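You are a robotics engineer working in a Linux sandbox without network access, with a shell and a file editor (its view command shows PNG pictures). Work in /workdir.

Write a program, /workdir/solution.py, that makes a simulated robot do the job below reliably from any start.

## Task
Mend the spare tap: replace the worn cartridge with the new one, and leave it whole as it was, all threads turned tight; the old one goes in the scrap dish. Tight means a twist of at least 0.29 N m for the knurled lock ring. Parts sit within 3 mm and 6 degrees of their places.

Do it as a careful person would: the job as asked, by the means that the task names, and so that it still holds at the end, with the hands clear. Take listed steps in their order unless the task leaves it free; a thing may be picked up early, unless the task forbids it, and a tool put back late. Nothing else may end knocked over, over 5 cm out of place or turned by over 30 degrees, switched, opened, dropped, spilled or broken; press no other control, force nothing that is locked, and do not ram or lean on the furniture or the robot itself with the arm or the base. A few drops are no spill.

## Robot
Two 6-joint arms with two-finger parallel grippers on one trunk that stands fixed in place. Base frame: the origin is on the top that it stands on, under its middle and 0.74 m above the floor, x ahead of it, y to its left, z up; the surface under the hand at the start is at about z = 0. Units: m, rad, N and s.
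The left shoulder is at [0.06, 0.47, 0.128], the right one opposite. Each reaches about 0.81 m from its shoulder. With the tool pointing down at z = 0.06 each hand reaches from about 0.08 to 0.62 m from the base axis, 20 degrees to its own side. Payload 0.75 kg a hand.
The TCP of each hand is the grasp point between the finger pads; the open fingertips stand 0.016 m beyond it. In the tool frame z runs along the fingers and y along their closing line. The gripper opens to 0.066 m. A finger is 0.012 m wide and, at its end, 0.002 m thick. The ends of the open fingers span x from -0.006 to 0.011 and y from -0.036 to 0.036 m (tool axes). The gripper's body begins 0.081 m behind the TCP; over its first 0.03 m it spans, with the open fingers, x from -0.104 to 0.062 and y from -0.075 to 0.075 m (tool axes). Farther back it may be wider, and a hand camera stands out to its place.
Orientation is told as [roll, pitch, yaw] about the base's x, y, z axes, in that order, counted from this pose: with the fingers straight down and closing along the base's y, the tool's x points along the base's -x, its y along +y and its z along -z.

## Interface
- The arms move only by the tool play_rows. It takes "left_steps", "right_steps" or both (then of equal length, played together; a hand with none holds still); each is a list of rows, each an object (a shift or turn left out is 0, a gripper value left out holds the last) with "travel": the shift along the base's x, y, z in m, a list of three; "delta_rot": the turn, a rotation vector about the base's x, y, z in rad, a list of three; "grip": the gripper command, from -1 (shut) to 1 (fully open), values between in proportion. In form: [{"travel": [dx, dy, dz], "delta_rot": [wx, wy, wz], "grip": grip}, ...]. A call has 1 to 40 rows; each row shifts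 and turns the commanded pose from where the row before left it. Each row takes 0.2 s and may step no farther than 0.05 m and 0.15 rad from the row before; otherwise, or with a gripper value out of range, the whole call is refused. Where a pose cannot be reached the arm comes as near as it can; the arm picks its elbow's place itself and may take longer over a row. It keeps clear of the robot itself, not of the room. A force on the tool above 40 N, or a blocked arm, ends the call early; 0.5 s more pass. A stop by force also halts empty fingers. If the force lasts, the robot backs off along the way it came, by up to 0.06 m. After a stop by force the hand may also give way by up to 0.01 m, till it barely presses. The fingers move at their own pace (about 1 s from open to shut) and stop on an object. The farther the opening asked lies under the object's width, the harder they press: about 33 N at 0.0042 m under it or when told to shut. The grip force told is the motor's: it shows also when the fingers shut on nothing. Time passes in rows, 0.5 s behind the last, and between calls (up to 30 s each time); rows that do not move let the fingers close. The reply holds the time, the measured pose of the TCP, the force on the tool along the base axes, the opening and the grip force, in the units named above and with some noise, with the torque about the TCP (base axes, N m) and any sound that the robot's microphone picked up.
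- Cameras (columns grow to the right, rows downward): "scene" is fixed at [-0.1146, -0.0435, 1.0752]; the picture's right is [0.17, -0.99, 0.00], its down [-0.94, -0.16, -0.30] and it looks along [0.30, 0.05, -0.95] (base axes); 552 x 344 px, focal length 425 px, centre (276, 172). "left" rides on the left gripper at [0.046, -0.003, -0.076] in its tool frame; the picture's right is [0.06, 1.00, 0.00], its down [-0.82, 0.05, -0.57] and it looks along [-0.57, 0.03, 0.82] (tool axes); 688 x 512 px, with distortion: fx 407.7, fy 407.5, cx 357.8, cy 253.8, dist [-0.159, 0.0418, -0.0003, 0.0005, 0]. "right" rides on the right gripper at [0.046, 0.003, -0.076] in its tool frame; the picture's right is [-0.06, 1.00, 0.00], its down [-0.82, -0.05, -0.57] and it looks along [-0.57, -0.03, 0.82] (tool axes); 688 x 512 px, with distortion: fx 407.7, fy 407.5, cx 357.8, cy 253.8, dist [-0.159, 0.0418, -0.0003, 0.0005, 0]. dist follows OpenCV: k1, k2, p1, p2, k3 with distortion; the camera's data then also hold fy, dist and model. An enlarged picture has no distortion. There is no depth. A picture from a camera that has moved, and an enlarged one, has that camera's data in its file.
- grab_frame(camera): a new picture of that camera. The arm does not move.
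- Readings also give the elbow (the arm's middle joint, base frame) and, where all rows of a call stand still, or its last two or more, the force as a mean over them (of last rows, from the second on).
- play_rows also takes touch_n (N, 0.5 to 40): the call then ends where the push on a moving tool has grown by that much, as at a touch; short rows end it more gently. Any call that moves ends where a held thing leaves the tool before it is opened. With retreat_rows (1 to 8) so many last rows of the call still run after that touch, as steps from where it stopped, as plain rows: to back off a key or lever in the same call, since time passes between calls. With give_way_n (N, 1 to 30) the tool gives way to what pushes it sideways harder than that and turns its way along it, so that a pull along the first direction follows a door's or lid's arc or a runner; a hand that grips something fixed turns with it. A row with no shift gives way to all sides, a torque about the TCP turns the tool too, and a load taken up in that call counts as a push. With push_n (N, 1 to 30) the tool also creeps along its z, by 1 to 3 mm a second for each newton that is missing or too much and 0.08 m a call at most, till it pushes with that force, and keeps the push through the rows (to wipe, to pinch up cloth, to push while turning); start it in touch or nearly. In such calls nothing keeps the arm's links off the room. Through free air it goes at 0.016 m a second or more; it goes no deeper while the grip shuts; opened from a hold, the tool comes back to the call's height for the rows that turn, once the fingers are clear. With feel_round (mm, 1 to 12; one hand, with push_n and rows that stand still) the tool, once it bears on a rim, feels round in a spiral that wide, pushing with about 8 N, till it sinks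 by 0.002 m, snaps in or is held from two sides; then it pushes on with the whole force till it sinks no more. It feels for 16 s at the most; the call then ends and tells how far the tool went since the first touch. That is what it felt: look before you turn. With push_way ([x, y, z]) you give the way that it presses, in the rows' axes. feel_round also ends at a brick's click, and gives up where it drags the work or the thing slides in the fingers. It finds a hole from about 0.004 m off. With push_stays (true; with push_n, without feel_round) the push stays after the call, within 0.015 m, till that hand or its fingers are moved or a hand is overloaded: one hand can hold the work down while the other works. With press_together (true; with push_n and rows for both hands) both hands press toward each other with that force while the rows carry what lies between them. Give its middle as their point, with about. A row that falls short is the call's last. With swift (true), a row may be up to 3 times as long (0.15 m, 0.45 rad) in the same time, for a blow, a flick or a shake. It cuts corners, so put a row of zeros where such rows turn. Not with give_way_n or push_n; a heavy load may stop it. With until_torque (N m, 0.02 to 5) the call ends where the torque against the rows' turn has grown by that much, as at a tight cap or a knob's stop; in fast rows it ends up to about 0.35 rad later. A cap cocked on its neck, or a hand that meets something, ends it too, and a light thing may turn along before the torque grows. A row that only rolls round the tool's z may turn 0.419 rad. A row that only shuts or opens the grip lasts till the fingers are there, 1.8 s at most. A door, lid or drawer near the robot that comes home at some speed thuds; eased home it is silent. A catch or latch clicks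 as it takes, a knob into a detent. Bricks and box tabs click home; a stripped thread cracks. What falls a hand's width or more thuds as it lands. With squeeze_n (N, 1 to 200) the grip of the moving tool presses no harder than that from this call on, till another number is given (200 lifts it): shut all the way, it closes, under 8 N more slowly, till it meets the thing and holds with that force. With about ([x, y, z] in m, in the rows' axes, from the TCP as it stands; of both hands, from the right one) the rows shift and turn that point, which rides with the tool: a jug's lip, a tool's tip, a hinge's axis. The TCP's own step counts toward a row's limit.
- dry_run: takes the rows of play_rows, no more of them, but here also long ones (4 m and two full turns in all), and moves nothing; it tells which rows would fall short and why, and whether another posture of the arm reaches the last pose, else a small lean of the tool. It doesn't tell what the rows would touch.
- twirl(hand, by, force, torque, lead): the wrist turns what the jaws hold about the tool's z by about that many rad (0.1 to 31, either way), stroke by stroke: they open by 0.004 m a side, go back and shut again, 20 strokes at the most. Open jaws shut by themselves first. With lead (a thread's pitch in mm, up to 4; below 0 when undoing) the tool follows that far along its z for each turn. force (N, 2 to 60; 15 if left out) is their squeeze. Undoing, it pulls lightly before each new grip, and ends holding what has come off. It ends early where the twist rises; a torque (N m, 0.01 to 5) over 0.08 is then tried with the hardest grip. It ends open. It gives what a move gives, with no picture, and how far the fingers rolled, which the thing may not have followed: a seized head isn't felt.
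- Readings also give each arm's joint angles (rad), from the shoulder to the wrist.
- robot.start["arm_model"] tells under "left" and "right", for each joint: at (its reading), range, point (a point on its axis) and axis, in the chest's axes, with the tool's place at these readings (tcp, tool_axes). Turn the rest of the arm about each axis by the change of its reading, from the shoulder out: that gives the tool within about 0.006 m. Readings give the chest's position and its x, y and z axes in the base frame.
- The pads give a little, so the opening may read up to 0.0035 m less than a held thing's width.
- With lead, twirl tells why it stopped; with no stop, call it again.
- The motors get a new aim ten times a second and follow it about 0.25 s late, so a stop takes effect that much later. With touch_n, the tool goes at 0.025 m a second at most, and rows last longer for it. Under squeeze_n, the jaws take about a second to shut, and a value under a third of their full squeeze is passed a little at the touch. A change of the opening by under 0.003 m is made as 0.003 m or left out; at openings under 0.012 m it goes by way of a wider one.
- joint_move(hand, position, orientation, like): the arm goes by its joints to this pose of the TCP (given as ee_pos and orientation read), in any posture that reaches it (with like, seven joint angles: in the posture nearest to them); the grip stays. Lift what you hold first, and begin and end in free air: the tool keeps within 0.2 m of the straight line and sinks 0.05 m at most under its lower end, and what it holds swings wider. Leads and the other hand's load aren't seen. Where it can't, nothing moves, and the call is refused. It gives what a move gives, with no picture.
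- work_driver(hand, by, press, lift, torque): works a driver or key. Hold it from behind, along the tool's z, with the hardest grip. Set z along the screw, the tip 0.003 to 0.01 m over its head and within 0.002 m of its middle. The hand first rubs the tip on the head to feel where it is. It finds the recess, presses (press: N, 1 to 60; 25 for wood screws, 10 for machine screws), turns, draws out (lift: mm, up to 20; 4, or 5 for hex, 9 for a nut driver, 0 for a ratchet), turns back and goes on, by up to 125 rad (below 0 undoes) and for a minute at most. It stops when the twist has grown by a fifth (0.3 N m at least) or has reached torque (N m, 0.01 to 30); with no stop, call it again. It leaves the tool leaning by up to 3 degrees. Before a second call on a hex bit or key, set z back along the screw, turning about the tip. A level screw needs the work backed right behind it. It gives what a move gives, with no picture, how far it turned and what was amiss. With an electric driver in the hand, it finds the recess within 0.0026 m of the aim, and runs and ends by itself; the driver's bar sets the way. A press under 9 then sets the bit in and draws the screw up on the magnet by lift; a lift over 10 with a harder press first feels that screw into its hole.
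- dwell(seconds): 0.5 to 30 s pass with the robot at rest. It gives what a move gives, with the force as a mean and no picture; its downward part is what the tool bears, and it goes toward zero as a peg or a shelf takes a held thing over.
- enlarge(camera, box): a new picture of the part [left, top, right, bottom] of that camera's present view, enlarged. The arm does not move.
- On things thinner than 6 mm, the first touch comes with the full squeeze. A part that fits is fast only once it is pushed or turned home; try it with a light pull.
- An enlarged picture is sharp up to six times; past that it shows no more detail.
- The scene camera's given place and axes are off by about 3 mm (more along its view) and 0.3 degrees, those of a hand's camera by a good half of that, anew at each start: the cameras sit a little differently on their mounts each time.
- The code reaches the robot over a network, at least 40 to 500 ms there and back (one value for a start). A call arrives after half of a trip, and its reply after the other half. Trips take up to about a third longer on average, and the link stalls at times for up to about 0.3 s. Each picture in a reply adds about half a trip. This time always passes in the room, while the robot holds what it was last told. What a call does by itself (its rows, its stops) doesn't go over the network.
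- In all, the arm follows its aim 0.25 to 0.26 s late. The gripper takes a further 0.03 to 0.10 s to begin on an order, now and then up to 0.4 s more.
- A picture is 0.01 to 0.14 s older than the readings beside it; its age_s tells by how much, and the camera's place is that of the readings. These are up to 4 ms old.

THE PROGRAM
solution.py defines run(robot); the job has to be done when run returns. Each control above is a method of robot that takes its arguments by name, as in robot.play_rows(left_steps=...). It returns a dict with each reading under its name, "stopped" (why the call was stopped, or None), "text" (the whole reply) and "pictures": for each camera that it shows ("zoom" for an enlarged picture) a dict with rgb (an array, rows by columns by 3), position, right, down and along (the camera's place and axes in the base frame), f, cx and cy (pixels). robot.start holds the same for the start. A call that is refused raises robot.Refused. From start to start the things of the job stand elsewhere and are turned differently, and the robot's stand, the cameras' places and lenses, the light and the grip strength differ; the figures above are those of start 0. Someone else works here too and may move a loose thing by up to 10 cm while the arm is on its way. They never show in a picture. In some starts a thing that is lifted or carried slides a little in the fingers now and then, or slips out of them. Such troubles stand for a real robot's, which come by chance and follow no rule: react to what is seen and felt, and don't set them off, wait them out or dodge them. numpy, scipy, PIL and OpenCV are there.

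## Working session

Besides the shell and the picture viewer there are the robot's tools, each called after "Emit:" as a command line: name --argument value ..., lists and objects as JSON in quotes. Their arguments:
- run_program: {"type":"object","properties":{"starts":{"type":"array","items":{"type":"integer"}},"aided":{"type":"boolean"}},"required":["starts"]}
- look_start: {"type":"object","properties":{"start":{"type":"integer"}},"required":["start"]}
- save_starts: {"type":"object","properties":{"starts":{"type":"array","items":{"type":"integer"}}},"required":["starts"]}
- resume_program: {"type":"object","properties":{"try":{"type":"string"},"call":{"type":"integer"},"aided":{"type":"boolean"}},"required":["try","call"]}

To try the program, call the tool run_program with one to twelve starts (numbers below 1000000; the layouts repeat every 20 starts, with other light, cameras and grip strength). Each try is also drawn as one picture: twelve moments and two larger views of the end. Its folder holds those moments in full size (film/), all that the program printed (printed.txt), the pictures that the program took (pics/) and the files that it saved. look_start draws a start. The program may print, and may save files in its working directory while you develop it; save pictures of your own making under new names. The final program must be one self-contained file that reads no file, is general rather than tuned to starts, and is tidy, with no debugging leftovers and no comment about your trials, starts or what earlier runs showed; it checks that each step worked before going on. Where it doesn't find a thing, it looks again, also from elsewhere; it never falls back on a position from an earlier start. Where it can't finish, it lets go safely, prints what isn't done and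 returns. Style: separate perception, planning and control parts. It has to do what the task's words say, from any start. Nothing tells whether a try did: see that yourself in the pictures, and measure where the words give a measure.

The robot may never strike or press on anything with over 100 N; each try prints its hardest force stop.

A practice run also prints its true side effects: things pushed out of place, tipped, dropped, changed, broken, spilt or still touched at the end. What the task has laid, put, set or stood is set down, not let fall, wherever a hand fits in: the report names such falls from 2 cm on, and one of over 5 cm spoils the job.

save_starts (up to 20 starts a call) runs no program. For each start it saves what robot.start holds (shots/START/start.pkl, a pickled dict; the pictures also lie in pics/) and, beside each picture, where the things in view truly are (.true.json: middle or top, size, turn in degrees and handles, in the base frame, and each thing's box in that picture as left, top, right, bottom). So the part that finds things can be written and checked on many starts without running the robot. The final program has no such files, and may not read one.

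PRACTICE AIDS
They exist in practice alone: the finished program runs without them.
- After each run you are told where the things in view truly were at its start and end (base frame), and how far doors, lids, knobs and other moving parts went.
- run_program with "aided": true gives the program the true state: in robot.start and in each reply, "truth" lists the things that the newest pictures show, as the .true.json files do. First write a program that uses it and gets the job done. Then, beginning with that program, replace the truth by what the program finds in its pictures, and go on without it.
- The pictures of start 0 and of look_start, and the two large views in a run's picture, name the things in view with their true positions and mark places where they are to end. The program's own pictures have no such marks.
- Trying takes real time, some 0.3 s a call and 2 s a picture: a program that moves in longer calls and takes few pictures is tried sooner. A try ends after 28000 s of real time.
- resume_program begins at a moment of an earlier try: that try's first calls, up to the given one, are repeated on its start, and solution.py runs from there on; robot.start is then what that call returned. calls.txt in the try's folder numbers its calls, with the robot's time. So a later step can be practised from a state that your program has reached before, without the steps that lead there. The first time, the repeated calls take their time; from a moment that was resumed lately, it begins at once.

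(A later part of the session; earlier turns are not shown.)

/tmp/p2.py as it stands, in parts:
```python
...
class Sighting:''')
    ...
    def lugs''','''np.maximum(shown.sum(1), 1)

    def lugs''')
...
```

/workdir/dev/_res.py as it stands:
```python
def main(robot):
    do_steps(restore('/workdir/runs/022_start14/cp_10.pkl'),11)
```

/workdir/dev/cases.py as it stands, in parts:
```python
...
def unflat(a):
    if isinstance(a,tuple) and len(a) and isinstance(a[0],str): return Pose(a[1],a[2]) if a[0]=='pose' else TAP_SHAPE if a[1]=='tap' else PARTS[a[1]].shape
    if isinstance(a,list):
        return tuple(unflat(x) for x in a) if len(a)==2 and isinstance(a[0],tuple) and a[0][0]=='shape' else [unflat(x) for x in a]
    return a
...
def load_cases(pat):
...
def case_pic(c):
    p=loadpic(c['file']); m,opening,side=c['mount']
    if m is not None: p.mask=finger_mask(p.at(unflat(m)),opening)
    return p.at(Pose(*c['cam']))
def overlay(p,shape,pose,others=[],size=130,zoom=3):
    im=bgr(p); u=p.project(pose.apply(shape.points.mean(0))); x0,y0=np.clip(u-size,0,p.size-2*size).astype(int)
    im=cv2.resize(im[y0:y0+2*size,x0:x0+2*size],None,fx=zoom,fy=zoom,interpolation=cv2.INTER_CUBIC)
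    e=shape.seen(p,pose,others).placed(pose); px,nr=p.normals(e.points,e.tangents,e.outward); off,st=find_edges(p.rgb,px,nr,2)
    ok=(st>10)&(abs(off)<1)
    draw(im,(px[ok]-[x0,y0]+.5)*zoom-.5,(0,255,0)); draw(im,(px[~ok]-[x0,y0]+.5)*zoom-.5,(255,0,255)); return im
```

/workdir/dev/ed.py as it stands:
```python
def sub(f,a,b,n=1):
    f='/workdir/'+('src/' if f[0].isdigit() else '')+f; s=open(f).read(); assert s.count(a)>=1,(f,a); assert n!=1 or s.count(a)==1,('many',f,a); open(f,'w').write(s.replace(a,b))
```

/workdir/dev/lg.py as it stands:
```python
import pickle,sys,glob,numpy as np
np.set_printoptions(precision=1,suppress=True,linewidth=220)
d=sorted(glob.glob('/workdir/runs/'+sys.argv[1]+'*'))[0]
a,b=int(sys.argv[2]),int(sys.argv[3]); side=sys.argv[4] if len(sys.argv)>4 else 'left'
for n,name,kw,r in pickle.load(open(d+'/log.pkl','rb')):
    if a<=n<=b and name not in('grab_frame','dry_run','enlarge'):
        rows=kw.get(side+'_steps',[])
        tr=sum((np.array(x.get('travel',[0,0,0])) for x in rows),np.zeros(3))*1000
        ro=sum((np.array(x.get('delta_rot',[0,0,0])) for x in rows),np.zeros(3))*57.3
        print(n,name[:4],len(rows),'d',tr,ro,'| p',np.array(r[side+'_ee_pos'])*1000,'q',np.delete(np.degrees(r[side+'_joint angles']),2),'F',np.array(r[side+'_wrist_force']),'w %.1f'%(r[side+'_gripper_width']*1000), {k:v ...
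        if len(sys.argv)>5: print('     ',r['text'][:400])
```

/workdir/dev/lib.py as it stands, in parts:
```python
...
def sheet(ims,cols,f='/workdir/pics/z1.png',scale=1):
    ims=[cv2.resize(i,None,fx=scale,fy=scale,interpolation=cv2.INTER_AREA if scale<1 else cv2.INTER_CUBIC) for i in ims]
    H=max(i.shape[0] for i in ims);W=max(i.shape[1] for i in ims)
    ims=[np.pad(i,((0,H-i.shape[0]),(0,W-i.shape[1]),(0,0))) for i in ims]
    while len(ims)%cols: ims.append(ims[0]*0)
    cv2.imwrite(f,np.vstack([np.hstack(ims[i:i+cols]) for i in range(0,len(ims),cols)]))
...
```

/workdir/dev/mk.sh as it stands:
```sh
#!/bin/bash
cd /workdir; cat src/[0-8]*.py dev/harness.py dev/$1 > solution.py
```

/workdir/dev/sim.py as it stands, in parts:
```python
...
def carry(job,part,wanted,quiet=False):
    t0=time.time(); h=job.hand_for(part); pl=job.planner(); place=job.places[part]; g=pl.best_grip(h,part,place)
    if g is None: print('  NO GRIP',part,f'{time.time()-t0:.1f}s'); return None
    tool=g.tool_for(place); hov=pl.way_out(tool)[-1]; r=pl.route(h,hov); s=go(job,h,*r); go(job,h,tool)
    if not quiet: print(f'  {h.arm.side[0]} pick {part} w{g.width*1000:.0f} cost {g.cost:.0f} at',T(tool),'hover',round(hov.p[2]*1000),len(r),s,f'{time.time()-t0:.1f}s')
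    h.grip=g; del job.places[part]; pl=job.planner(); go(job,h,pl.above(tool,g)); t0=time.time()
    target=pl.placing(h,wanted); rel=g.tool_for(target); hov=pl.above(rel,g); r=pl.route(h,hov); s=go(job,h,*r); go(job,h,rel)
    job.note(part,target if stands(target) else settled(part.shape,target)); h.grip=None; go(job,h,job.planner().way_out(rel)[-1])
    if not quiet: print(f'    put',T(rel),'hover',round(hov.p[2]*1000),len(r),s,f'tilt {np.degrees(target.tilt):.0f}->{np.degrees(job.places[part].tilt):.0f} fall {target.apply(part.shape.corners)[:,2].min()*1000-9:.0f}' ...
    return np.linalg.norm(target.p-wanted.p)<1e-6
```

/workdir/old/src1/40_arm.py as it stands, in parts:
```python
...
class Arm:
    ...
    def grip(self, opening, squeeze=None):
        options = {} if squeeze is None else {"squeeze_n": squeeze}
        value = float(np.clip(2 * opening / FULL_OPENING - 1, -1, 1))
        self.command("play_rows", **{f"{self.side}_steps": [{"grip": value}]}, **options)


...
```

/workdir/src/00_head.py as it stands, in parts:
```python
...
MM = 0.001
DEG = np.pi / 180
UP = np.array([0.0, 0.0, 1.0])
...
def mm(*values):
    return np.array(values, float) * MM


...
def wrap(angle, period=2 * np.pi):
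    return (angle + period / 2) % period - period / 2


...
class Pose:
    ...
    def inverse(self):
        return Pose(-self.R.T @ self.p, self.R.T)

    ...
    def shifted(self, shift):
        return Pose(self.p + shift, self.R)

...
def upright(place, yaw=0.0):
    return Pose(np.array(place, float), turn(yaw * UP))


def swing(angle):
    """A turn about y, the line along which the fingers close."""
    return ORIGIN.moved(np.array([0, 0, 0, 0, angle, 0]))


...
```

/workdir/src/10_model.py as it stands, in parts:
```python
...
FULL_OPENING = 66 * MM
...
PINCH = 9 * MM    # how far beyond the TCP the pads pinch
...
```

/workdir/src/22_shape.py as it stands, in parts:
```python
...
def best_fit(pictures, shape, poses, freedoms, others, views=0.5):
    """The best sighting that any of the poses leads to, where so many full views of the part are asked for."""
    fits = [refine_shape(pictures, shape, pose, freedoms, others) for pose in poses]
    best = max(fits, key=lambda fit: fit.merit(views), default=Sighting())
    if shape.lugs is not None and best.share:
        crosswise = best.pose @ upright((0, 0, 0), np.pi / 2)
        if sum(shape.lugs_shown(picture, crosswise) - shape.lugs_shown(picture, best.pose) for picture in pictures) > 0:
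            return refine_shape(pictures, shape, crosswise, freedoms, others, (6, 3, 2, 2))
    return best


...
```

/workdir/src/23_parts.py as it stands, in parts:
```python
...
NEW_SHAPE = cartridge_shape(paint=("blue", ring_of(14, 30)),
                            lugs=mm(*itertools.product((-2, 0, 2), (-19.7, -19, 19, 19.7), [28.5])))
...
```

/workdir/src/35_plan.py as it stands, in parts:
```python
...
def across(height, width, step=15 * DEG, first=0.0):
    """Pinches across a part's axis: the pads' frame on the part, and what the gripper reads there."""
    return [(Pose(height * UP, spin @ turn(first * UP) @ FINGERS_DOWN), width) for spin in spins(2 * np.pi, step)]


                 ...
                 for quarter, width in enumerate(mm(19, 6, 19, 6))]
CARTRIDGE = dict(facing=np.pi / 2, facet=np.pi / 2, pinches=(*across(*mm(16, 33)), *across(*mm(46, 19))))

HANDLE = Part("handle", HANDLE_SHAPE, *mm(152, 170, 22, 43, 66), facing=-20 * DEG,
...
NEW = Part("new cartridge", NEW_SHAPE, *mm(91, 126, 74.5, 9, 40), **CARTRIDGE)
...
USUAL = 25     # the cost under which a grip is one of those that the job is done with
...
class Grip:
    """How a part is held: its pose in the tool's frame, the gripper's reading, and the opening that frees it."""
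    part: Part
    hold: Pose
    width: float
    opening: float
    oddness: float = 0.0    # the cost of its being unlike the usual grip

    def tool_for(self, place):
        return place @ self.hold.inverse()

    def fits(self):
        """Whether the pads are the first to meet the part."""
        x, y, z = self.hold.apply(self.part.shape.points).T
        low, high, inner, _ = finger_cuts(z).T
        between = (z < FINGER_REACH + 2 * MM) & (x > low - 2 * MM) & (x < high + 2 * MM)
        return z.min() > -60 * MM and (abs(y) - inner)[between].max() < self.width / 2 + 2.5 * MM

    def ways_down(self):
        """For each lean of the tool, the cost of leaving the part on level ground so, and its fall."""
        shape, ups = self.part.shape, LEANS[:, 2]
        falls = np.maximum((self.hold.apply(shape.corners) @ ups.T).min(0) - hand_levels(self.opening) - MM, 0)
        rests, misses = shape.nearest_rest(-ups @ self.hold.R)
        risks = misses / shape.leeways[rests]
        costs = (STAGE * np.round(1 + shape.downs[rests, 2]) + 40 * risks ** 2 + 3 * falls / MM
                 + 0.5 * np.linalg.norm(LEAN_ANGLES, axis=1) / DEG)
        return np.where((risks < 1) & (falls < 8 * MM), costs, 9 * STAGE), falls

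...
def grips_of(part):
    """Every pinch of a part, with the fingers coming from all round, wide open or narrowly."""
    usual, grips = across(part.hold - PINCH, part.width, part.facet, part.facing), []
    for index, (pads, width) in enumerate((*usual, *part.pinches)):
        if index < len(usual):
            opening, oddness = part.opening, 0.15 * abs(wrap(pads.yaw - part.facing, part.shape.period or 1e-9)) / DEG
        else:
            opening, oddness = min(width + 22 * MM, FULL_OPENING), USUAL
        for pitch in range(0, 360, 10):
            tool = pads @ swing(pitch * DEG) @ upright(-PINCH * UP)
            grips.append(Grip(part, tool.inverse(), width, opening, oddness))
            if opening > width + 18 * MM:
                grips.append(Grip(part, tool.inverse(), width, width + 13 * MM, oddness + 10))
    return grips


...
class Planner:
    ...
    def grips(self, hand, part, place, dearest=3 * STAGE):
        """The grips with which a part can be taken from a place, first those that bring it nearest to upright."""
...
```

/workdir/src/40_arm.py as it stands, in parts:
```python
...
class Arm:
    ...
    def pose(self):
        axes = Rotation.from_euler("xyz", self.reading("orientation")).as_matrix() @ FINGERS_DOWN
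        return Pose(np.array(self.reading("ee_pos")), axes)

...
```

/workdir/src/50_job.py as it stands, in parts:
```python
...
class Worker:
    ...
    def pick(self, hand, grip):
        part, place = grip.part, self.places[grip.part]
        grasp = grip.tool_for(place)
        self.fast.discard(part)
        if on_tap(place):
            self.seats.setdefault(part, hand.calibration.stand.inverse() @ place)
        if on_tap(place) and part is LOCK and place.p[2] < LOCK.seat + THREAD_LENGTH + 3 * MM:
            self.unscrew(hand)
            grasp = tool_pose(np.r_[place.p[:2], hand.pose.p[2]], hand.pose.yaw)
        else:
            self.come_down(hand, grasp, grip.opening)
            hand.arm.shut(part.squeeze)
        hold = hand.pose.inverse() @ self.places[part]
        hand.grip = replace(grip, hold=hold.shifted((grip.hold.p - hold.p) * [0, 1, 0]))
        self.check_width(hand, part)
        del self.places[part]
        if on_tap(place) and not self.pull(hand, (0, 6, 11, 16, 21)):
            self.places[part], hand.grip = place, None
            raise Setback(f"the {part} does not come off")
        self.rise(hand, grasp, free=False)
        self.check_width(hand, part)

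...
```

```bash
cd /workdir && python3 dev/lg.py 044_start511 132 136 right | cut -c1-250; python3 dev/lg.py 044_start511 146 160 right | cut -c1-200;  python3 dev/lg.py 044_start511 173 184 right | cut -c1-200; python3 dev/lg.py 044_start511 256 259 right | cut -c1-200; python3 - <<'E'
exec(open('/workdir/dev/cases.py').read())
ims=[]
for c in load_cases('044_start511'):
    if c['part']=='new cartridge' and c['n'] in (146,150,155,173,178,201) and c['kind']=='find_near':
        p=case_pic(c); ims.append(overlay(p,NEW_SHAPE,unflat(c['found']),size=170,zoom=2)); print(c['n'],c['truth'])
sheet(ims,3,scale=0.7)
E
```

```text
132 play 10 d [  0.7  -0.8 -29.6] [-0.1 -0.1 -1.4] | p [ 215.9 -205.3   84. ] q [ 57.   -2.5 121.9   4.5  61.  -66.8] F [1.  1.9 0.8] w 39.9 {}
133 play 5 d [-0.6 -0.2 -0.3] [0. 0. 0.] | p [ 215.3 -205.7   83.4] q [ 57.   -2.7 122.2   4.5  60.6 -66.8] F [-1.5 -0.7 -2.5] w 39.9 {}
134 play 2 d [0.7 0.  0.1] [ 0.1 -0.1  0.2] | p [ 215.3 -205.6   83.6] q [ 57.   -2.7 122.2   4.5  60.7 -66.8] F [-1.1 -0.4  0.8] w 9.0 {}
135 play 15 d [-3.5 -0.8 89.1] [0.2 0.6 0.9] | p [ 213.5 -204.8  163.2] q [ 57.   -8.3 112.    4.7  76.7 -66.4] F [1.5 2.4 3.1] w 0.0 {'stopped': 'stopped in row 10 (right hand): the held thing left the tool; the commanded pose is now the measured on
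136 play 6 d [ 0.  0. -0.] [0. 0. 0.] | p [ 213.4 -205.   162.9] q [ 57.   -8.3 112.1   4.7  76.7 -66.4] F [0.8 2.  1.8] w 18.0 {}
147 play 16 d [  5.3  -7.3 -79.1] [-0.3 -0.7 -0.6] | p [ 179.4 -221.9   35.7] q [ 64.9   0.3 129.7  -1.1  54.5  49.4] F [ 1.2 -0.2 -1.2] w 54.6 {}
148 play 2 d [-0.  -0.2  0.3] [-0. -0.  0.] | p [ 179.5 -221.9   35.8] q [ 65.    0.3 129.7  -1.1  54.5  49.4] F [ 0.5  0.8 -0.5] w 38.4 {}
149 play 16 d [-5.7  7.7 78.9] [0.3 0.5 1.1] | p [ 173.1 -214.1  113.9] q [ 66.2  -7.4 121.    0.   70.8  49. ] F [-1. -2. -1.] w 56.4 {}
151 play 16 d [  5.3  -8.2 -79.4] [-0.4 -0.5 -2.1] | p [ 179.1 -222.2   35.5] q [ 64.9   0.5 129.6  -0.9  54.7  50.4] F [ 1.5  0.9 -0.4] w 56.4 {}
152 play 2 d [0.1 0.3 0.2] [-0.1  0.  -0.1] | p [ 178.9 -222.1   35.5] q [ 64.9   0.5 129.6  -0.9  54.7  50.6] F [1.5 2.2 0.5] w 38.1 {}
153 play 16 d [-5.6  7.9 79.1] [0.3 0.6 0.9] | p [ 173.4 -213.6  113.1] q [ 66.1  -6.9 120.7   0.1  71.2  49.8] F [0.7 3.6 0.5] w 56.1 {}
154 play 32 d [-1.  -0.8 -0.2] [  8.6  -0.3 180.3] | p [ 172.5 -214.2  113.1] q [  66.3   -7.2  120.9    0.    71.  -129.9] F [ 0.4  0.2 -2.1] w 56.1 {}
156 play 16 d [  5.5  -8.3 -78.9] [-0.3 -1.  -1.9] | p [ 178.4 -223.1   35.3] q [  65.1    0.2  130.    -1.3   54.4 -128.5] F [ 0.6  1.7 -2. ] w 56.1 {}
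157 play 2 d [0.3 0.1 0. ] [-0.   0.   0.1] | p [ 178.5 -223.1   35.3] q [  65.2    0.2  130.    -1.4   54.4 -128.5] F [ 0.9  0.1 -0.3] w 33.6 {}
158 play 15 d [-2.9 -0.2 87.9] [0.4 0.5 1. ] | p [ 175.1 -222.7  121.5] q [  65.2   -9.2  121.3   -0.3   72.4 -129.9] F [ 0.3  2.  -2.1] w 33.6 {}
159 play 40 d [22.2 47.2 -0.2] [ -17.8   12.8 -281.3] | p [ 197.1 -177.   123.6] q [ 62.2  -2.8 113.9   4.7  69.5 147.1] F [-5.9 -9.9 -4.1] w 33.6 {}
160 play 6 d [-0.4 -1.1  2.6] [ 0.4 -0.4 -1.4] | p [ 197.5 -176.6  123.4] q [ 62.2  -2.7 113.8   4.6  69.4 149.1] F [2.3 3.7 0.2] w 33.6 {}
174 play 19 d [ 12.4  67.5 -82.5] [-1.2 -0.1 -1.8] | p [ 213.7 -185.6   35.5] q [ 47.7  -4.4 150.8  98.4  23.2  46.1] F [-1.3 -4.6  0. ] w 54.9 {}
175 play 5 d [0.2 0.7 0.3] [ 0.  -0.1  0.1] | p [ 214.4 -184.7   35.4] q [ 48.1  -4.4 150.7  99.1  22.5  45.6] F [ 1.2  0.  -0.6] w 54.9 {}
176 play 2 d [-0.  -0.6 -0.5] [-0.2 -0.1 -0.1] | p [ 214.6 -184.7   35.4] q [ 48.1  -4.4 150.7  99.2  22.4  45.7] F [-1.   1.  -0.2] w 37.8 {}
177 play 19 d [-13.  -67.4  83.2] [0.9 0.2 1.2] | p [ 200.7 -251.5  118.2] q [ 33.  -32.2 152.4  52.6  42.1  86.5] F [-1.6  0.9 -1.5] w 55.8 {}
179 play 40 d [-14.4  -6.8   1.2] [ -0.8 -49.  175.8] | p [ 188.1 -258.   119.9] q [ 49.  -29.9 142.1  16.1  49.7 -48.9] F [6.6 7.9 3.6] w 39.6 {}
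180 play 5 d [ 0.7  1.1 -0.5] [-0.   0.1  1. ] | p [ 188.  -257.9  119.9] q [ 48.6 -30.1 142.4  16.9  49.5 -50.8] F [-3.5 -0.6 -3.5] w 39.6 {}
182 play 17 d [ 13.   30.2 -84.7] [-0.4 -0.6 -0.5] | p [ 200.7 -228.3   34.6] q [ 52.3 -11.2 147.   24.4  26.  -58. ] F [ 2.4  0.5 -0.2] w 39.6 {}
183 play 2 d [ 0.2  0.2 -0. ] [-0.  -0.1 -0.1] | p [ 200.4 -228.    34.7] q [ 52.3 -11.2 147.   24.7  26.  -58.2] F [1.2 1.3 1.7] w 9.0 {}
184 play 15 d [-5.   0.9 92.9] [0.6 0.7 1.4] | p [ 196.5 -228.2  125.4] q [ 52.2 -24.  136.9  15.6  48.5 -47.6] F [ 3.3  1.9 -1. ] w 9.0 {}
257 play 21 d [-15.4  80.  -92.2] [-1.   0.5 -1.5] | p [ 212.2 -179.1   37.4] q [ 40.6   1.  145.   81.3  38.1  66. ] F [0.1 0.7 0.4] w 54.9 {}
258 play 2 d [-0.1  0.6 -0.2] [ 0.1  0.1 -0. ] | p [ 212.8 -178.3   38.2] q [ 40.6   1.  145.   82.   38.1  65.3] F [-0.3  0.2  1.7] w 33.9 {}
259 play 15 d [-5.9 -1.3 92.1] [0.5 0.5 1.2] | p [ 206.8 -179.6  127.4] q [ 40.6 -14.6 138.2  57.9  47.7  96.7] F [ 5.4  0.9 -1.3] w 33.9 {}
146 {'name': 'new cartridge', 'centre': [0.163, -0.225, 0.027], 'size': [0.041, 0.035, 0.075], 'yaw': -74.0, 'tilt': 90, 'foot_top_z': [0.006, 0.047]}
150 {'name': 'new cartridge', 'centre': [0.162, -0.225, 0.027], 'size': [0.041, 0.035, 0.075], 'yaw': -75.0, 'tilt': 90, 'foot_top_z': [0.005, 0.048]}
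155 {'name': 'new cartridge', 'centre': [0.162, -0.225, 0.026], 'size': [0.041, 0.035, 0.075], 'yaw': -77.0, 'tilt': 90, 'foot_top_z': [0.005, 0.047]}
173 {'name': 'new cartridge', 'centre': [0.203, -0.197, 0.027], 'size': [0.041, 0.035, 0.075], 'yaw': 0.0, 'tilt': 90, 'foot_top_z': [0.008, 0.045]}
178 {'name': 'new cartridge', 'centre': [0.198, -0.196, 0.027], 'size': [0.041, 0.035, 0.075], 'yaw': -1.0, 'tilt': 90, 'foot_top_z': [0.003, 0.05]}
201 {'name': 'new cartridge', 'centre': [0.199, -0.196, 0.027], 'size': [0.041, 0.035, 0.075], 'yaw': 0.0, 'tilt': 90, 'foot_top_z': [0.007, 0.046]}
```

View /workdir/pics/z1.png

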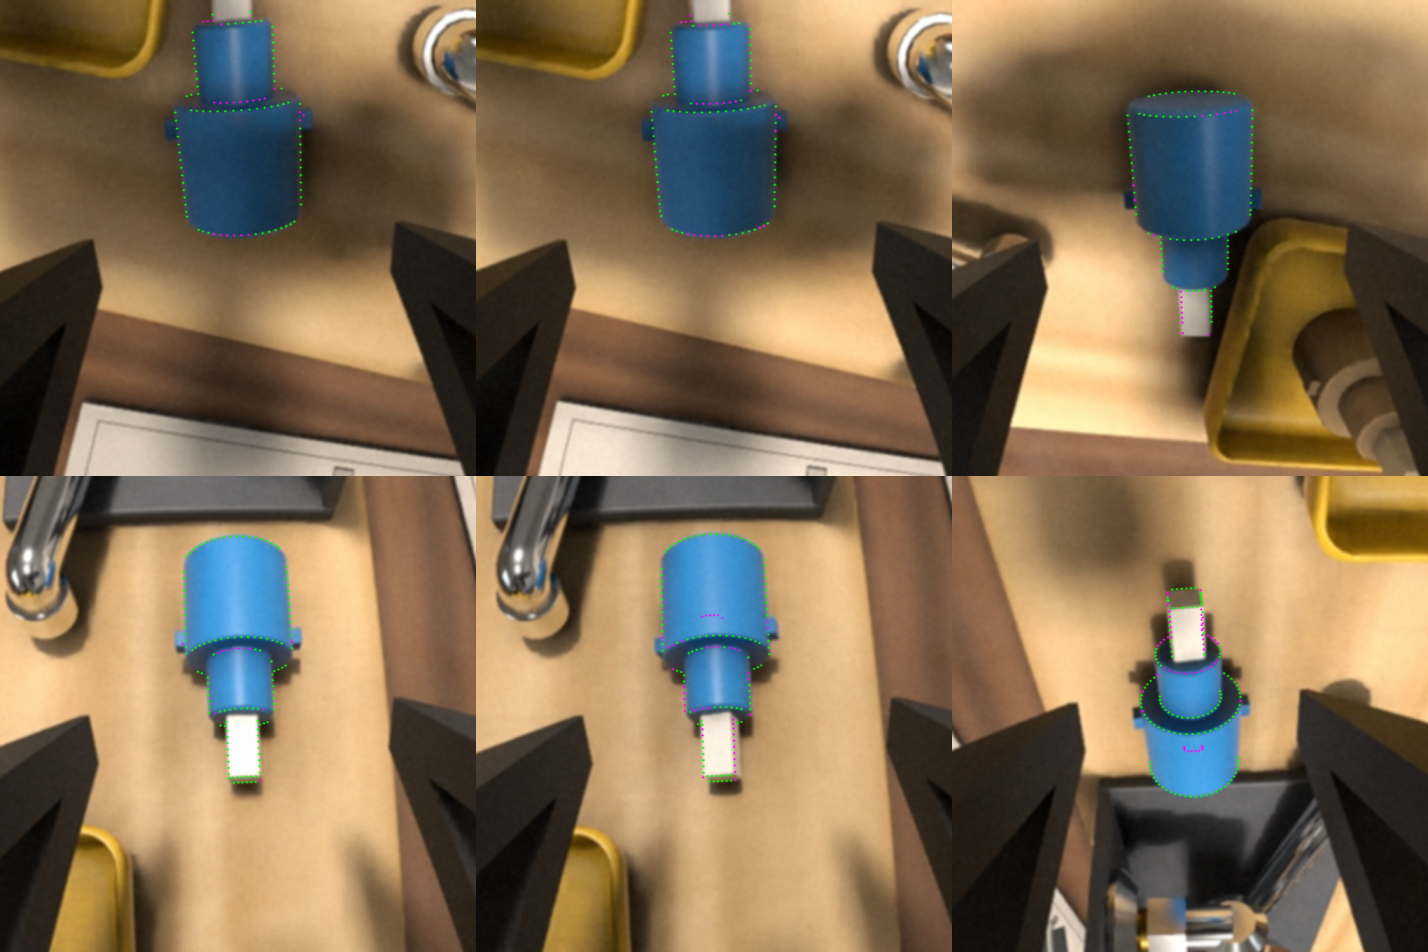

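```bash
cd /workdir && cp -r src src_v3 && cat dev/s3.py; echo ------; cat dev/s4.py; echo -----; cat dev/res.sh; ls dev; grep -A30 "== 8 " runs/043_start11/notes.txt | grep "ODD\|Trying" | cut -c1-150
```

```text
exec(open('/workdir/dev/sim.py').read())
name=sys.argv[1]; N=int(sys.argv[2]); quiet=len(sys.argv)<4
part={'handle':HANDLE,'dome':DOME,'lock':LOCK,'limit':LIMIT,'washer':WASHER,'worn':WORN,'new':NEW}[name]
rng=np.random.default_rng(1)
for k in range(N):
    near=k%4==3
    job=make(near); order=list(RESTS)+[WORN,NEW]
    for p in order[:order.index(part)]:
        job.places[p]=upright(RESTS[p]) if p in RESTS else upright(mm(-55,-275,13))
    del job.places[part]
    sgn=-1 if part in(WORN,NEW) else 1
    rel=job.planner().relief()
    while True:
        down=part.shape.downs[rng.integers(len(part.shape.downs))]
        ax=turn(rng.uniform(0,7)*UP)@Rotation.align_vectors([-UP],[down])[0].as_matrix()
        xy=mm(rng.uniform(-110,70),sgn*rng.uniform(40,320),0); xy[2]=ground_under(xy)
        pose=part.shape.on_ground(ax).shifted(xy)
        if rel.depth(pose.apply(part.shape.points))<0.5*MM: break
    if not quiet and str(k) not in sys.argv[3:]: continue
    job.note(part,pose); t0=time.time(); res='LOOP'
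    for i in range(5):
        try:
            h=job.hand_for(part)
            wanted=upright(mm(-55,-275,13)) if part is WORN else upright(part.seat*UP)
            r=carry(job,part,wanted,quiet)
        except (Failure,AssertionError) as e: import traceback; res='FAIL '+str(e)+str([f.lineno for f in traceback.extract_tb(e.__traceback__)])+str(np.degrees(h.arm.q))+T(h.pose); break
        if r is None: res='NOGRIP'; break
        if r: res='ok'; break
    print(name,k,'near' if near else '',np.round(xy*1000),np.round(down,1),f'yaw {np.degrees(pose.yaw):.0f}',res,i+1,f'{time.time()-t0:.0f}s',flush=True)
------
exec(open('/workdir/dev/sim.py').read())
# the new cartridge toppled near its place, dish in its three places
rng=np.random.default_rng(2); part=NEW
for k in range(int(sys.argv[1])):
    job=make(k%5==4)
    for p in RESTS: job.places[p]=upright(RESTS[p])
    dish=mm(32,-281,9) if k%5==0 else mm(-55,-275,9)
    job.places[DISH]=upright(dish); job.places[WORN]=upright(dish+mm(0,0,4)); del job.places[part]; rel=job.planner().relief()
    while True:
        a=rng.uniform(0,7); ax=turn(a*UP)@Rotation.align_vectors([-UP],[part.shape.downs[1]])[0].as_matrix()
        xy=mm(45,-185,0)+ax[:,2]*rng.uniform(0.04,0.07)+rng.normal(0,0.012,3); xy[2]=ground_under(xy)
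        pose=part.shape.on_ground(ax).shifted(xy)
        if rel.depth(pose.apply(part.shape.points))<0.5*MM: break
    if k==0: pose=part.shape.on_ground(turn(np.arctan2(-38,-64)*UP)@Rotation.align_vectors([-UP],[part.shape.downs[1]])[0].as_matrix()@turn(0*UP)); pose=pose if pose.R[0,2]<0 else pose.turned(np.pi); pose=Pose(mm(24,-198,27),pose.R)
    if len(sys.argv)>2 and str(k) not in sys.argv[2:]: continue
    job.note(part,pose); t0=time.time(); res='LOOP'
    for i in range(5):
        try: r=carry(job,part,upright(part.seat*UP),len(sys.argv)<3)
        except (Failure,AssertionError) as e: res='FAIL '+str(e); break
        if r is None: res='NOGRIP'; break
        if r: res='ok'; break
    print(k,np.round(pose.p*1000),np.round(pose.R[:,2],1),res,i+1,f'{time.time()-t0:.0f}s',flush=True)
-----
#!/bin/bash
# res.sh RUN STEP [LAST]
cd /workdir; d=$(ls -d runs/$1* | head -1)
echo "def main(robot):
    do_steps(restore('/workdir/$d/cp_$2.pkl'),$2,${3:-99})" > dev/_res.py; dev/mk.sh _res.py; echo $d; grep "^== $2 " $d/notes.txt
_res.py
an1.py
an2.py
an3.py
b1.py
b2.py
ba.pkl
ba.py
ba2.pkl
ba2.py
ba3.py
ba4.py
base0.py
c1.py
c10.py
c11.py
c12.py
c2.py
c3.py
c4.py
c5.py
c6.py
c7.py
c8.py
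c9.py
cases.py
d411.py
dims.py
drop.py
e1.py
e10.py
e11.py
e12.py
e13.py
e14.py
e15.py
e16.py
e17.py
e18.py
e2.py
e20.py
e21.py
e3.py
e4.py
e5.py
e6.py
e7.py
e8.py
e9.py
ed.py
ex.py
fing.py
fr.py
full.py
full2.py
g1.py
harness.py
inner.py
kin.py
lg.py
lib.py
lint.py
mk.sh
prof.py
res.sh
rp.py
s1.py
s2.py
s3.py
s4.py
s5.py
show.py
sim.py
sm.py
t1.py
t2.py
t3.py
t4.py
t5.py
t6.py
t7.py
t8.py
top.py
tri.py
ts.py
v.py
v2.py
v3.py
views.py
vis0.py
Trying again: the right hand was stopped on its way.
  ODDpick 146 r new cartridge w33 cost 225 [  11 -193   36] yaw -179 pitch -1 roll -4
  ODDplacing 150 [  28 -153   39] yaw -90 pitch 0 roll -0 tilt 90 11.3s
  ODDplacing 153 [  28 -153   39] yaw -90 pitch 0 roll -0 tilt 90 1.4s
  ODDpick 166 r new cartridge w33 cost 50 [  27 -159   33] yaw -89 pitch -41 roll -5
  ODDplacing 170 [  28 -155   32] yaw 90 pitch 50 roll -0 tilt 1 0.4s
```

```bash
cd /workdir && python3 - <<'E'
exec(open('dev/ed.py').read())
sub('22_shape.py','''    if shape.lugs is not None and best.share:
''','''    if shape.lugs is not None and best.share and best.pose.tilt < 45 * DEG:
''')
sub('35_plan.py','''CARTRIDGE = dict(facing=np.pi / 2, facet=np.pi / 2, pinches=(*across(*mm(16, 33)), *across(*mm(46, 19))))
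''','''# A fallen cartridge is taken by its neck, or by its barrel, where the pads may also meet the lugs.
CARTRIDGE = dict(facing=np.pi / 2, facet=np.pi / 2, pinches=(*across(*mm(46, 19)), *across(*mm(16, 35.5))))
''')
sub('35_plan.py','''    for index, (pads, width) in enumerate((*usual, *part.pinches)):
        if index < len(usual):
            opening, oddness = part.opening, 0.15 * abs(wrap(pads.yaw - part.facing, part.shape.period or 1e-9)) / DEG
        else:
            opening, oddness = min(width + 22 * MM, FULL_OPENING), USUAL
        for pitch in range(0, 360, 10):
            tool = pads @ swing(pitch * DEG) @ upright(-PINCH * UP)
            grips.append(Grip(part, tool.inverse(), width, opening, oddness))
            if opening > width + 18 * MM:
                grips.append(Grip(part, tool.inverse(), width, width + 13 * MM, oddness + 10))
    return grips
''','''    for (index, (pads, width)), pitch in itertools.product(enumerate((*usual, *part.pinches)), range(-180, 180, 10)):
        if index < len(usual) and abs(pitch) <= 30:
            opening, oddness = part.opening, 0.15 * abs(wrap(pads.yaw - part.facing, part.shape.period or 1e-9)) / DEG
        else:
            opening, oddness = min(width + 22 * MM, FULL_OPENING), USUAL
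        hold = (pads @ swing(pitch * DEG) @ upright(-PINCH * UP)).inverse()
        grips.append(Grip(part, hold, width, opening, oddness))
        if opening > width + 18 * MM:
            grips.append(Grip(part, hold, width, width + 13 * MM, oddness + 10))
    return grips
''')
E
export OMP_NUM_THREADS=1; (timeout 500 python3 dev/s4.py 10 0 1 2 3 4 > /tmp/a.txt 2>&1 &); timeout 500 python3 dev/s4.py 10 5 6 7 8 9 > /tmp/b.txt 2>&1; sleep 20; cat /tmp/a.txt /tmp/b.txt | cut -c1-150
```

```text
  r pick new cartridge w9 cost 93 at [ -35 -233   35] yaw 31 pitch 20 roll -0 hover 114 1 rows 15 dq 14 q5 52 elbow 62 1.4s
    put [ -53 -203   81] yaw -90 pitch -60 roll 0 hover 169 3 rows 35 dq 6 q5 36 elbow 70 tilt 10->0 fall 0 1.6s
  r pick new cartridge w9 cost 0 at [ -53 -200   84] yaw 180 pitch -0 roll -0 hover 113 2 rows 48 dq 8 q5 56 elbow 40 0.3s
    put [  0   0 166] yaw 90 pitch -0 roll -0 hover 203 2 rows 18 dq 8 q5 79 elbow -41 tilt 0->0 fall 82 0.1s
0 [  24. -198.   27.] [-0.9 -0.5  0. ] ok 2 3s
  r pick new cartridge w19 cost 225 at [  73 -233   35] yaw 112 pitch -0 roll 15 hover 121 1 rows 9 dq 6 q5 54 elbow 23 1.1s
    put [  28 -184   35] yaw 90 pitch 0 roll -0 hover 123 1 rows 9 dq 5 q5 59 elbow -39 tilt 90->90 fall 0 0.6s
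  r pick new cartridge w36 cost 50 at [  28 -159   33] yaw -90 pitch -40 roll -0 hover 113 4 rows 40 dq 7 q5 41 elbow 5 1.0s
    put [  28 -157   31] yaw 90 pitch 50 roll 0 hover 105 3 rows 43 dq 23 q5 20 elbow -12 tilt 0->0 fall 0 0.7s
  r pick new cartridge w9 cost 0 at [  28 -150   84] yaw 165 pitch -0 roll -0 hover 123 2 rows 22 dq 6 q5 50 elbow 4 0.5s
    put [  0   0 166] yaw 90 pitch -0 roll -0 hover 203 3 rows 19 dq 9 q5 80 elbow -101 tilt 0->0 fall 82 0.3s
1 [  57. -189.   26.] [ 0.4 -0.9  0. ] ok 3 4s
  r pick new cartridge w36 cost 50 at [  25 -235   33] yaw -106 pitch -40 roll 15 hover 115 2 rows 36 dq 8 q5 56 elbow 29 0.7s
    put [  28 -157   31] yaw 90 pitch 50 roll -0 hover 105 4 rows 47 dq 27 q5 18 elbow 4 tilt 0->0 fall 0 0.6s
  r pick new cartridge w9 cost 0 at [  28 -150   83] yaw 15 pitch -0 roll -0 hover 113 1 rows 20 dq 21 q5 27 elbow 25 0.3s
    put [  0   0 166] yaw 90 pitch -0 roll -0 hover 203 3 rows 19 dq 7 q5 80 elbow -101 tilt 0->0 fall 82 0.1s
2 [  29. -214.   26.] [-0.3 -1.   0. ] ok 2 2s
  r pick new cartridge w36 cost 225 at [  35 -185   35] yaw 136 pitch 0 roll 15 hover 121 1 rows 12 dq 4 q5 52 elbow 26 4.7s
    put [  46 -189   35] yaw -150 pitch -0 roll -0 hover 123 1 rows 16 dq 9 q5 54 elbow -40 tilt 90->90 fall -0 10.9s
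  r pick new cartridge w9 cost 83 at [   0 -214   35] yaw 30 pitch 20 roll 15 hover 123 1 rows 30 dq 11 q5 49 elbow 1 1.6s
    put [  52 -301   81] yaw -150 pitch -60 roll 0 hover 167 3 rows 42 dq 8 q5 26 elbow 120 tilt 10->0 fall 0 1.5s
  r pick new cartridge w9 cost 0 at [  55 -300   84] yaw 120 pitch -0 roll -0 hover 113 1 rows 24 dq 5 q5 42 elbow 221 0.3s
    put [  0   0 166] yaw 90 pitch -0 roll -0 hover 203 2 rows 16 dq 10 q5 79 elbow -16 tilt 0->0 fall 82 0.1s
3 [  48. -195.   26.] [-0.7  0.7  0. ] ok 3 19s
  r pick new cartridge w36 cost 225 at [  53 -202   35] yaw 102 pitch -0 roll -0 hover 113 1 rows 9 dq 6 q5 66 elbow 64 2.7s
    put [  28 -154   35] yaw 90 pitch -0 roll -0 hover 123 1 rows 6 dq 5 q5 69 elbow -31 tilt 90->90 fall 0 0.4s
  r pick new cartridge w36 cost 50 at [  28 -159   33] yaw -90 pitch -40 roll -0 hover 113 5 rows 43 dq 6 q5 45 elbow 48 0.6s
    put [  28 -157   31] yaw 90 pitch 50 roll -0 hover 105 3 rows 43 dq 27 q5 20 elbow 51 tilt 0->0 fall 0 0.5s
  r pick new cartridge w9 cost 0 at [  28 -150   84] yaw 180 pitch -0 roll -0 hover 113 1 rows 22 dq 4 q5 57 elbow 27 0.2s
    put [  0   0 166] yaw 90 pitch -0 roll -0 hover 203 3 rows 21 dq 9 q5 77 elbow -46 tilt 0->0 fall 82 0.1s
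4 [  50. -186.   26.] [ 0.2 -1.   0. ] ok 3 5s
  r pick new cartridge w36 cost 230 at [  39 -151   35] yaw 40 pitch 10 roll -0 hover 114 1 rows 12 dq 10 q5 59 elbow 21 0.7s
    put [  39 -170   35] yaw 120 pitch 10 roll -0 hover 123 2 rows 17 dq 10 q5 62 elbow -65 tilt 90->90 fall 0 1.1s
  r pick new cartridge w36 cost 93 at [  35 -167   35] yaw 120 pitch -20 roll 15 hover 118 2 rows 11 dq 10 q5 65 elbow -73 0.6s
    put [ -80 -212   33] yaw 90 pitch 60 roll 0 hover 121 2 rows 21 dq 17 q5 29 elbow 64 tilt 10->0 fall 0 0.6s
  r pick new cartridge w9 cost 0 at [ -80 -200   84] yaw 15 pitch -0 roll -0 hover 113 2 rows 24 dq 34 q5 30 elbow 188 0.3s
    put [  0   0 166] yaw 90 pitch -0 roll -0 hover 203 2 rows 17 dq 10 q5 79 elbow -38 tilt 0->0 fall 82 0.2s
5 [  28. -160.   26.] [0.8 0.6 0. ] ok 3 4s
  r pick new cartridge w36 cost 225 at [  35 -179   35] yaw 128 pitch 0 roll -0 hover 113 1 rows 9 dq 6 q5 69 elbow 12 1.2s
    put [  46 -211   35] yaw 150 pitch -0 roll -0 hover 123 1 rows 7 dq 9 q5 70 elbow -61 tilt 90->90 fall 0 3.7s
  r pick new cartridge w9 cost 83 at [   1 -184   35] yaw -30 pitch 20 roll -0 hover 114 1 rows 30 dq 10 q5 55 elbow -39 6.5s
    put [  24 -150   35] yaw 0 pitch 20 roll -0 hover 114 2 rows 11 dq 7 q5 62 elbow -84 tilt 90->90 fall 0 2.2s
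  r pick new cartridge w36 cost 60 at [  71 -152   33] yaw -180 pitch -40 roll 15 hover 119 1 rows 35 dq 8 q5 42 elbow -15 0.9s
    put [  28 -157   31] yaw 90 pitch 50 roll -0 hover 105 3 rows 31 dq 11 q5 34 elbow -31 tilt 0->0 fall 0 0.5s
  r pick new cartridge w9 cost 0 at [  28 -150   83] yaw 15 pitch -0 roll -0 hover 113 1 rows 20 dq 21 q5 27 elbow 25 0.5s
    put [  0   0 166] yaw 90 pitch -0 roll -0 hover 203 3 rows 19 dq 7 q5 80 elbow -101 tilt 0->0 fall 82 0.3s
6 [  44. -192.   26.] [-0.6  0.8  0. ] ok 4 16s
  r pick new cartridge w36 cost 50 at [  38 -205   33] yaw -114 pitch -40 roll 15 hover 115 2 rows 38 dq 8 q5 44 elbow 28 0.6s
    put [  28 -157   31] yaw 90 pitch 50 roll -0 hover 105 4 rows 48 dq 28 q5 18 elbow -4 tilt 0->0 fall 0 0.4s
  r pick new cartridge w9 cost 0 at [  28 -150   83] yaw 15 pitch -0 roll -0 hover 113 1 rows 20 dq 21 q5 27 elbow 25 0.2s
    put [  0   0 166] yaw 90 pitch -0 roll -0 hover 203 3 rows 19 dq 7 q5 80 elbow -101 tilt 0->0 fall 82 0.1s
7 [  45. -184.   26.] [-0.4 -0.9  0. ] ok 2 1s
  r pick new cartridge w19 cost 225 at [ -19 -212   35] yaw 3 pitch -0 roll -0 hover 113 1 rows 15 dq 10 q5 67 elbow 27 2.3s
    put [  28 -184   35] yaw 90 pitch -0 roll -0 hover 123 1 rows 15 dq 8 q5 69 elbow -41 tilt 90->90 fall 0 4.1s
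  r pick new cartridge w36 cost 50 at [  28 -159   33] yaw -90 pitch -40 roll -0 hover 113 4 rows 40 dq 7 q5 41 elbow 5 0.7s
    put [  28 -157   31] yaw 90 pitch 50 roll -0 hover 105 3 rows 43 dq 23 q5 20 elbow -11 tilt 0->0 fall 0 0.5s
  r pick new cartridge w9 cost 0 at [  28 -150   84] yaw 180 pitch -0 roll -0 hover 113 1 rows 22 dq 6 q5 50 elbow 3 0.2s
    put [  0   0 166] yaw 90 pitch -0 roll -0 hover 203 3 rows 21 dq 9 q5 80 elbow -101 tilt 0->0 fall 82 0.1s
8 [  27. -210.   26.] [-1.  -0.1  0. ] ok 3 8s
  r pick new cartridge w36 cost 50 at [  32 -211   33] yaw -111 pitch -40 roll 15 hover 115 2 rows 37 dq 8 q5 58 elbow 80 1.3s
    put [  28 -157   31] yaw 90 pitch 50 roll -0 hover 105 4 rows 48 dq 30 q5 18 elbow 59 tilt 0->0 fall 0 1.2s
  r pick new cartridge w9 cost 0 at [  28 -150   83] yaw 15 pitch -0 roll -0 hover 113 1 rows 20 dq 22 q5 31 elbow 87 0.6s
    put [  0   0 166] yaw 90 pitch -0 roll -0 hover 203 3 rows 19 dq 7 q5 77 elbow -47 tilt 0->0 fall 82 0.1s
9 [  38. -190.   26.] [-0.4 -0.9  0. ] ok 2 3s
```

```bash
cd /workdir && cat > /tmp/f.py <<'E'
exec(open('/workdir/dev/lib.py').read())
for h in (46,47,48,49,50):
    pads,w=across(*mm(h,19))[0]
    print(h,[p for p in range(-120,130,10) if Grip(NEW,(pads @ swing(p * DEG) @ upright(-PINCH * UP)).inverse(),w,0.041).fits()])
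E
OMP_NUM_THREADS=1 python3 /tmp/f.py
```

```text
46 [-80, -20, -10, 0, 10, 20, 30, 40, 50, 60, 70, 80, 90]
47 [-80, -70, -30, -20, -10, 0, 10, 20, 30, 40, 50, 60, 70, 80, 90, 100]
48 [-90, -80, -70, -60, -50, -40, -30, -20, -10, 0, 10, 20, 30, 40, 50, 60, 70, 80, 90, 100]
49 [-90, -80, -70, -60, -50, -40, -30, -20, -10, 0, 10, 20, 30, 40, 50, 60, 70, 80, 90, 100]
50 [-100, -90, -80, -70, -60, -50, -40, -30, -20, -10, 0, 10, 20, 30, 40, 50, 60, 70, 80, 90, 100, 110]
```

```bash
cd /workdir && python3 - <<'E'
exec(open('dev/ed.py').read())
sub('35_plan.py','across(*mm(46, 19))','across(*mm(48, 19))')
sub('35_plan.py','''    oddness: float = 0.0    # the cost of its being unlike the usual grip
''','''    oddness: float = 0.0    # the cost of its being unlike the usual grip
    daring: float = 0.6     # the share of a rest's leeway to count on; the remainder allows for the true grip's error
''')
sub('35_plan.py','np.where((risks < 1) & (falls','np.where((risks < self.daring) & (falls')
sub('50_job.py','hand.grip = replace(grip, hold=hold.shifted((grip.hold.p - hold.p) * [0, 1, 0]))','hand.grip = replace(grip, hold=hold.shifted((grip.hold.p - hold.p) * [0, 1, 0]), daring=1.0)')
sub('dev/sim.py','h.grip=g; del','h.grip=g=replace(g,daring=1.0); del')
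E
export OMP_NUM_THREADS=1; (timeout 500 python3 dev/s4.py 10 0 1 2 3 4 > /tmp/a.txt 2>&1 &); timeout 500 python3 dev/s4.py 10 5 6 7 8 9 > /tmp/b.txt 2>&1; sleep 20; cat /tmp/a.txt /tmp/b.txt | grep -v "0   0 166\|w9 cost 0" | cut -c1-150
```

```text
  r pick new cartridge w9 cost 235 at [ -32 -231   36] yaw 31 pitch -0 roll -0 hover 113 1 rows 12 dq 11 q5 66 elbow 28 0.8s
    put [   4 -189   35] yaw 30 pitch -0 roll -0 hover 123 1 rows 6 dq 3 q5 69 elbow -43 tilt 90->90 fall 0 0.6s
  r pick new cartridge w36 cost 50 at [  41 -167   33] yaw -150 pitch -40 roll -0 hover 110 1 rows 32 dq 7 q5 34 elbow 17 0.8s
    put [ -80 -207   31] yaw 90 pitch 50 roll -0 hover 118 3 rows 35 dq 7 q5 24 elbow 68 tilt 0->0 fall 0 0.7s
0 [  24. -198.   27.] [-0.9 -0.5  0. ] ok 3 3s
  r pick new cartridge w19 cost 225 at [  73 -235   35] yaw 112 pitch -0 roll 15 hover 121 1 rows 9 dq 6 q5 54 elbow 23 0.5s
    put [  28 -186   35] yaw 90 pitch 0 roll -0 hover 123 1 rows 9 dq 5 q5 59 elbow -38 tilt 90->90 fall 0 0.4s
  r pick new cartridge w19 cost 55 at [  28 -190   34] yaw -90 pitch -30 roll -0 hover 112 3 rows 35 dq 7 q5 44 elbow 5 0.5s
    put [  28 -158   62] yaw 90 pitch 60 roll 0 hover 129 4 rows 46 dq 35 q5 15 elbow 17 tilt 0->0 fall 0 0.5s
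1 [  57. -189.   26.] [ 0.4 -0.9  0. ] ok 3 2s
  r pick new cartridge w36 cost 50 at [  25 -235   33] yaw -106 pitch -40 roll 15 hover 115 2 rows 36 dq 8 q5 56 elbow 29 0.5s
    put [  28 -157   31] yaw 90 pitch 50 roll -0 hover 105 4 rows 47 dq 27 q5 18 elbow 4 tilt 0->0 fall 0 0.4s
2 [  29. -214.   26.] [-0.3 -1.   0. ] ok 2 1s
  r pick new cartridge w19 cost 225 at [  12 -163   35] yaw 136 pitch 0 roll 15 hover 121 1 rows 12 dq 4 q5 53 elbow 27 1.1s
    put [  23 -191   35] yaw 120 pitch -0 roll -0 hover 123 1 rows 9 dq 4 q5 58 elbow -53 tilt 90->90 fall -0 0.7s
  r pick new cartridge w19 cost 55 at [  19 -188   34] yaw 120 pitch -30 roll 15 hover 120 1 rows 9 dq 9 q5 70 elbow -79 0.4s
    put [  28 -158   62] yaw 90 pitch 60 roll -0 hover 129 4 rows 26 dq 14 q5 39 elbow -7 tilt 0->0 fall 0 0.4s
3 [  48. -195.   26.] [-0.7  0.7  0. ] ok 3 3s
  r pick new cartridge w36 cost 225 at [  53 -202   35] yaw 102 pitch -0 roll -0 hover 113 1 rows 9 dq 6 q5 66 elbow 64 0.5s
    put [  28 -154   35] yaw 90 pitch -0 roll -0 hover 123 1 rows 6 dq 5 q5 69 elbow -31 tilt 90->90 fall 0 0.5s
  r pick new cartridge w19 cost 55 at [  28 -190   34] yaw -90 pitch -30 roll -0 hover 112 6 rows 41 dq 6 q5 47 elbow 53 0.8s
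    put [  31 -158   63] yaw 95 pitch 60 roll -8 hover 130 4 rows 46 dq 26 q5 21 elbow 80 tilt 8->0 fall 0 1.0s
4 [  50. -186.   26.] [ 0.2 -1.   0. ] ok 3 3s
  r pick new cartridge w36 cost 230 at [  39 -151   35] yaw 40 pitch 10 roll -0 hover 114 1 rows 12 dq 10 q5 59 elbow 21 0.7s
    put [  48 -186   35] yaw 150 pitch 10 roll -0 hover 123 2 rows 21 dq 10 q5 62 elbow -64 tilt 90->90 fall 0 1.9s
  r pick new cartridge w36 cost 59 at [  42 -185   34] yaw 150 pitch -30 roll 15 hover 120 1 rows 10 dq 12 q5 61 elbow -55 0.7s
    put [ -80 -209   32] yaw 90 pitch 55 roll 0 hover 119 3 rows 27 dq 12 q5 27 elbow 68 tilt 5->0 fall 0 0.6s
5 [  28. -160.   26.] [0.8 0.6 0. ] ok 3 4s
  r pick new cartridge w36 cost 225 at [  35 -179   35] yaw 128 pitch 0 roll -0 hover 113 1 rows 9 dq 6 q5 69 elbow 12 0.7s
    put [  39 -218   35] yaw 120 pitch -0 roll -0 hover 123 1 rows 6 dq 2 q5 70 elbow -53 tilt 90->90 fall 0 0.8s
  r pick new cartridge w19 cost 55 at [  19 -188   34] yaw 120 pitch -30 roll 15 hover 120 1 rows 9 dq 11 q5 69 elbow -66 0.4s
    put [  28 -158   62] yaw 90 pitch 60 roll 0 hover 129 4 rows 26 dq 14 q5 39 elbow -7 tilt 0->0 fall 0 0.4s
6 [  44. -192.   26.] [-0.6  0.8  0. ] ok 3 3s
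  r pick new cartridge w19 cost 55 at [  24 -232   34] yaw -114 pitch -30 roll -0 hover 112 1 rows 34 dq 10 q5 35 elbow 58 0.5s
    put [  24 -268   62] yaw -60 pitch 60 roll -0 hover 149 3 rows 27 dq 7 q5 42 elbow 22 tilt 0->0 fall 0 0.8s
7 [  45. -184.   26.] [-0.4 -0.9  0. ] ok 2 2s
  r pick new cartridge w19 cost 225 at [ -21 -213   35] yaw 3 pitch -0 roll -0 hover 113 1 rows 15 dq 10 q5 67 elbow 27 0.5s
    put [  19 -180   35] yaw 30 pitch -0 roll -0 hover 123 1 rows 8 dq 9 q5 69 elbow -48 tilt 90->90 fall 0 0.7s
  r pick new cartridge w19 cost 65 at [  15 -183   34] yaw -150 pitch -30 roll -0 hover 112 1 rows 31 dq 7 q5 43 elbow 11 1.1s
    put [  28 -158   62] yaw 90 pitch 60 roll -0 hover 129 4 rows 38 dq 8 q5 40 elbow -16 tilt 0->0 fall 0 0.4s
8 [  27. -210.   26.] [-1.  -0.1  0. ] ok 3 3s
  r pick new cartridge w19 cost 55 at [  21 -239   34] yaw -111 pitch -30 roll 15 hover 116 2 rows 36 dq 8 q5 61 elbow 80 0.7s
    put [  31 -158   63] yaw 95 pitch 60 roll -8 hover 130 4 rows 49 dq 32 q5 18 elbow 92 tilt 8->0 fall 0 1.0s
9 [  38. -190.   26.] [-0.4 -0.9  0. ] ok 2 2s
```

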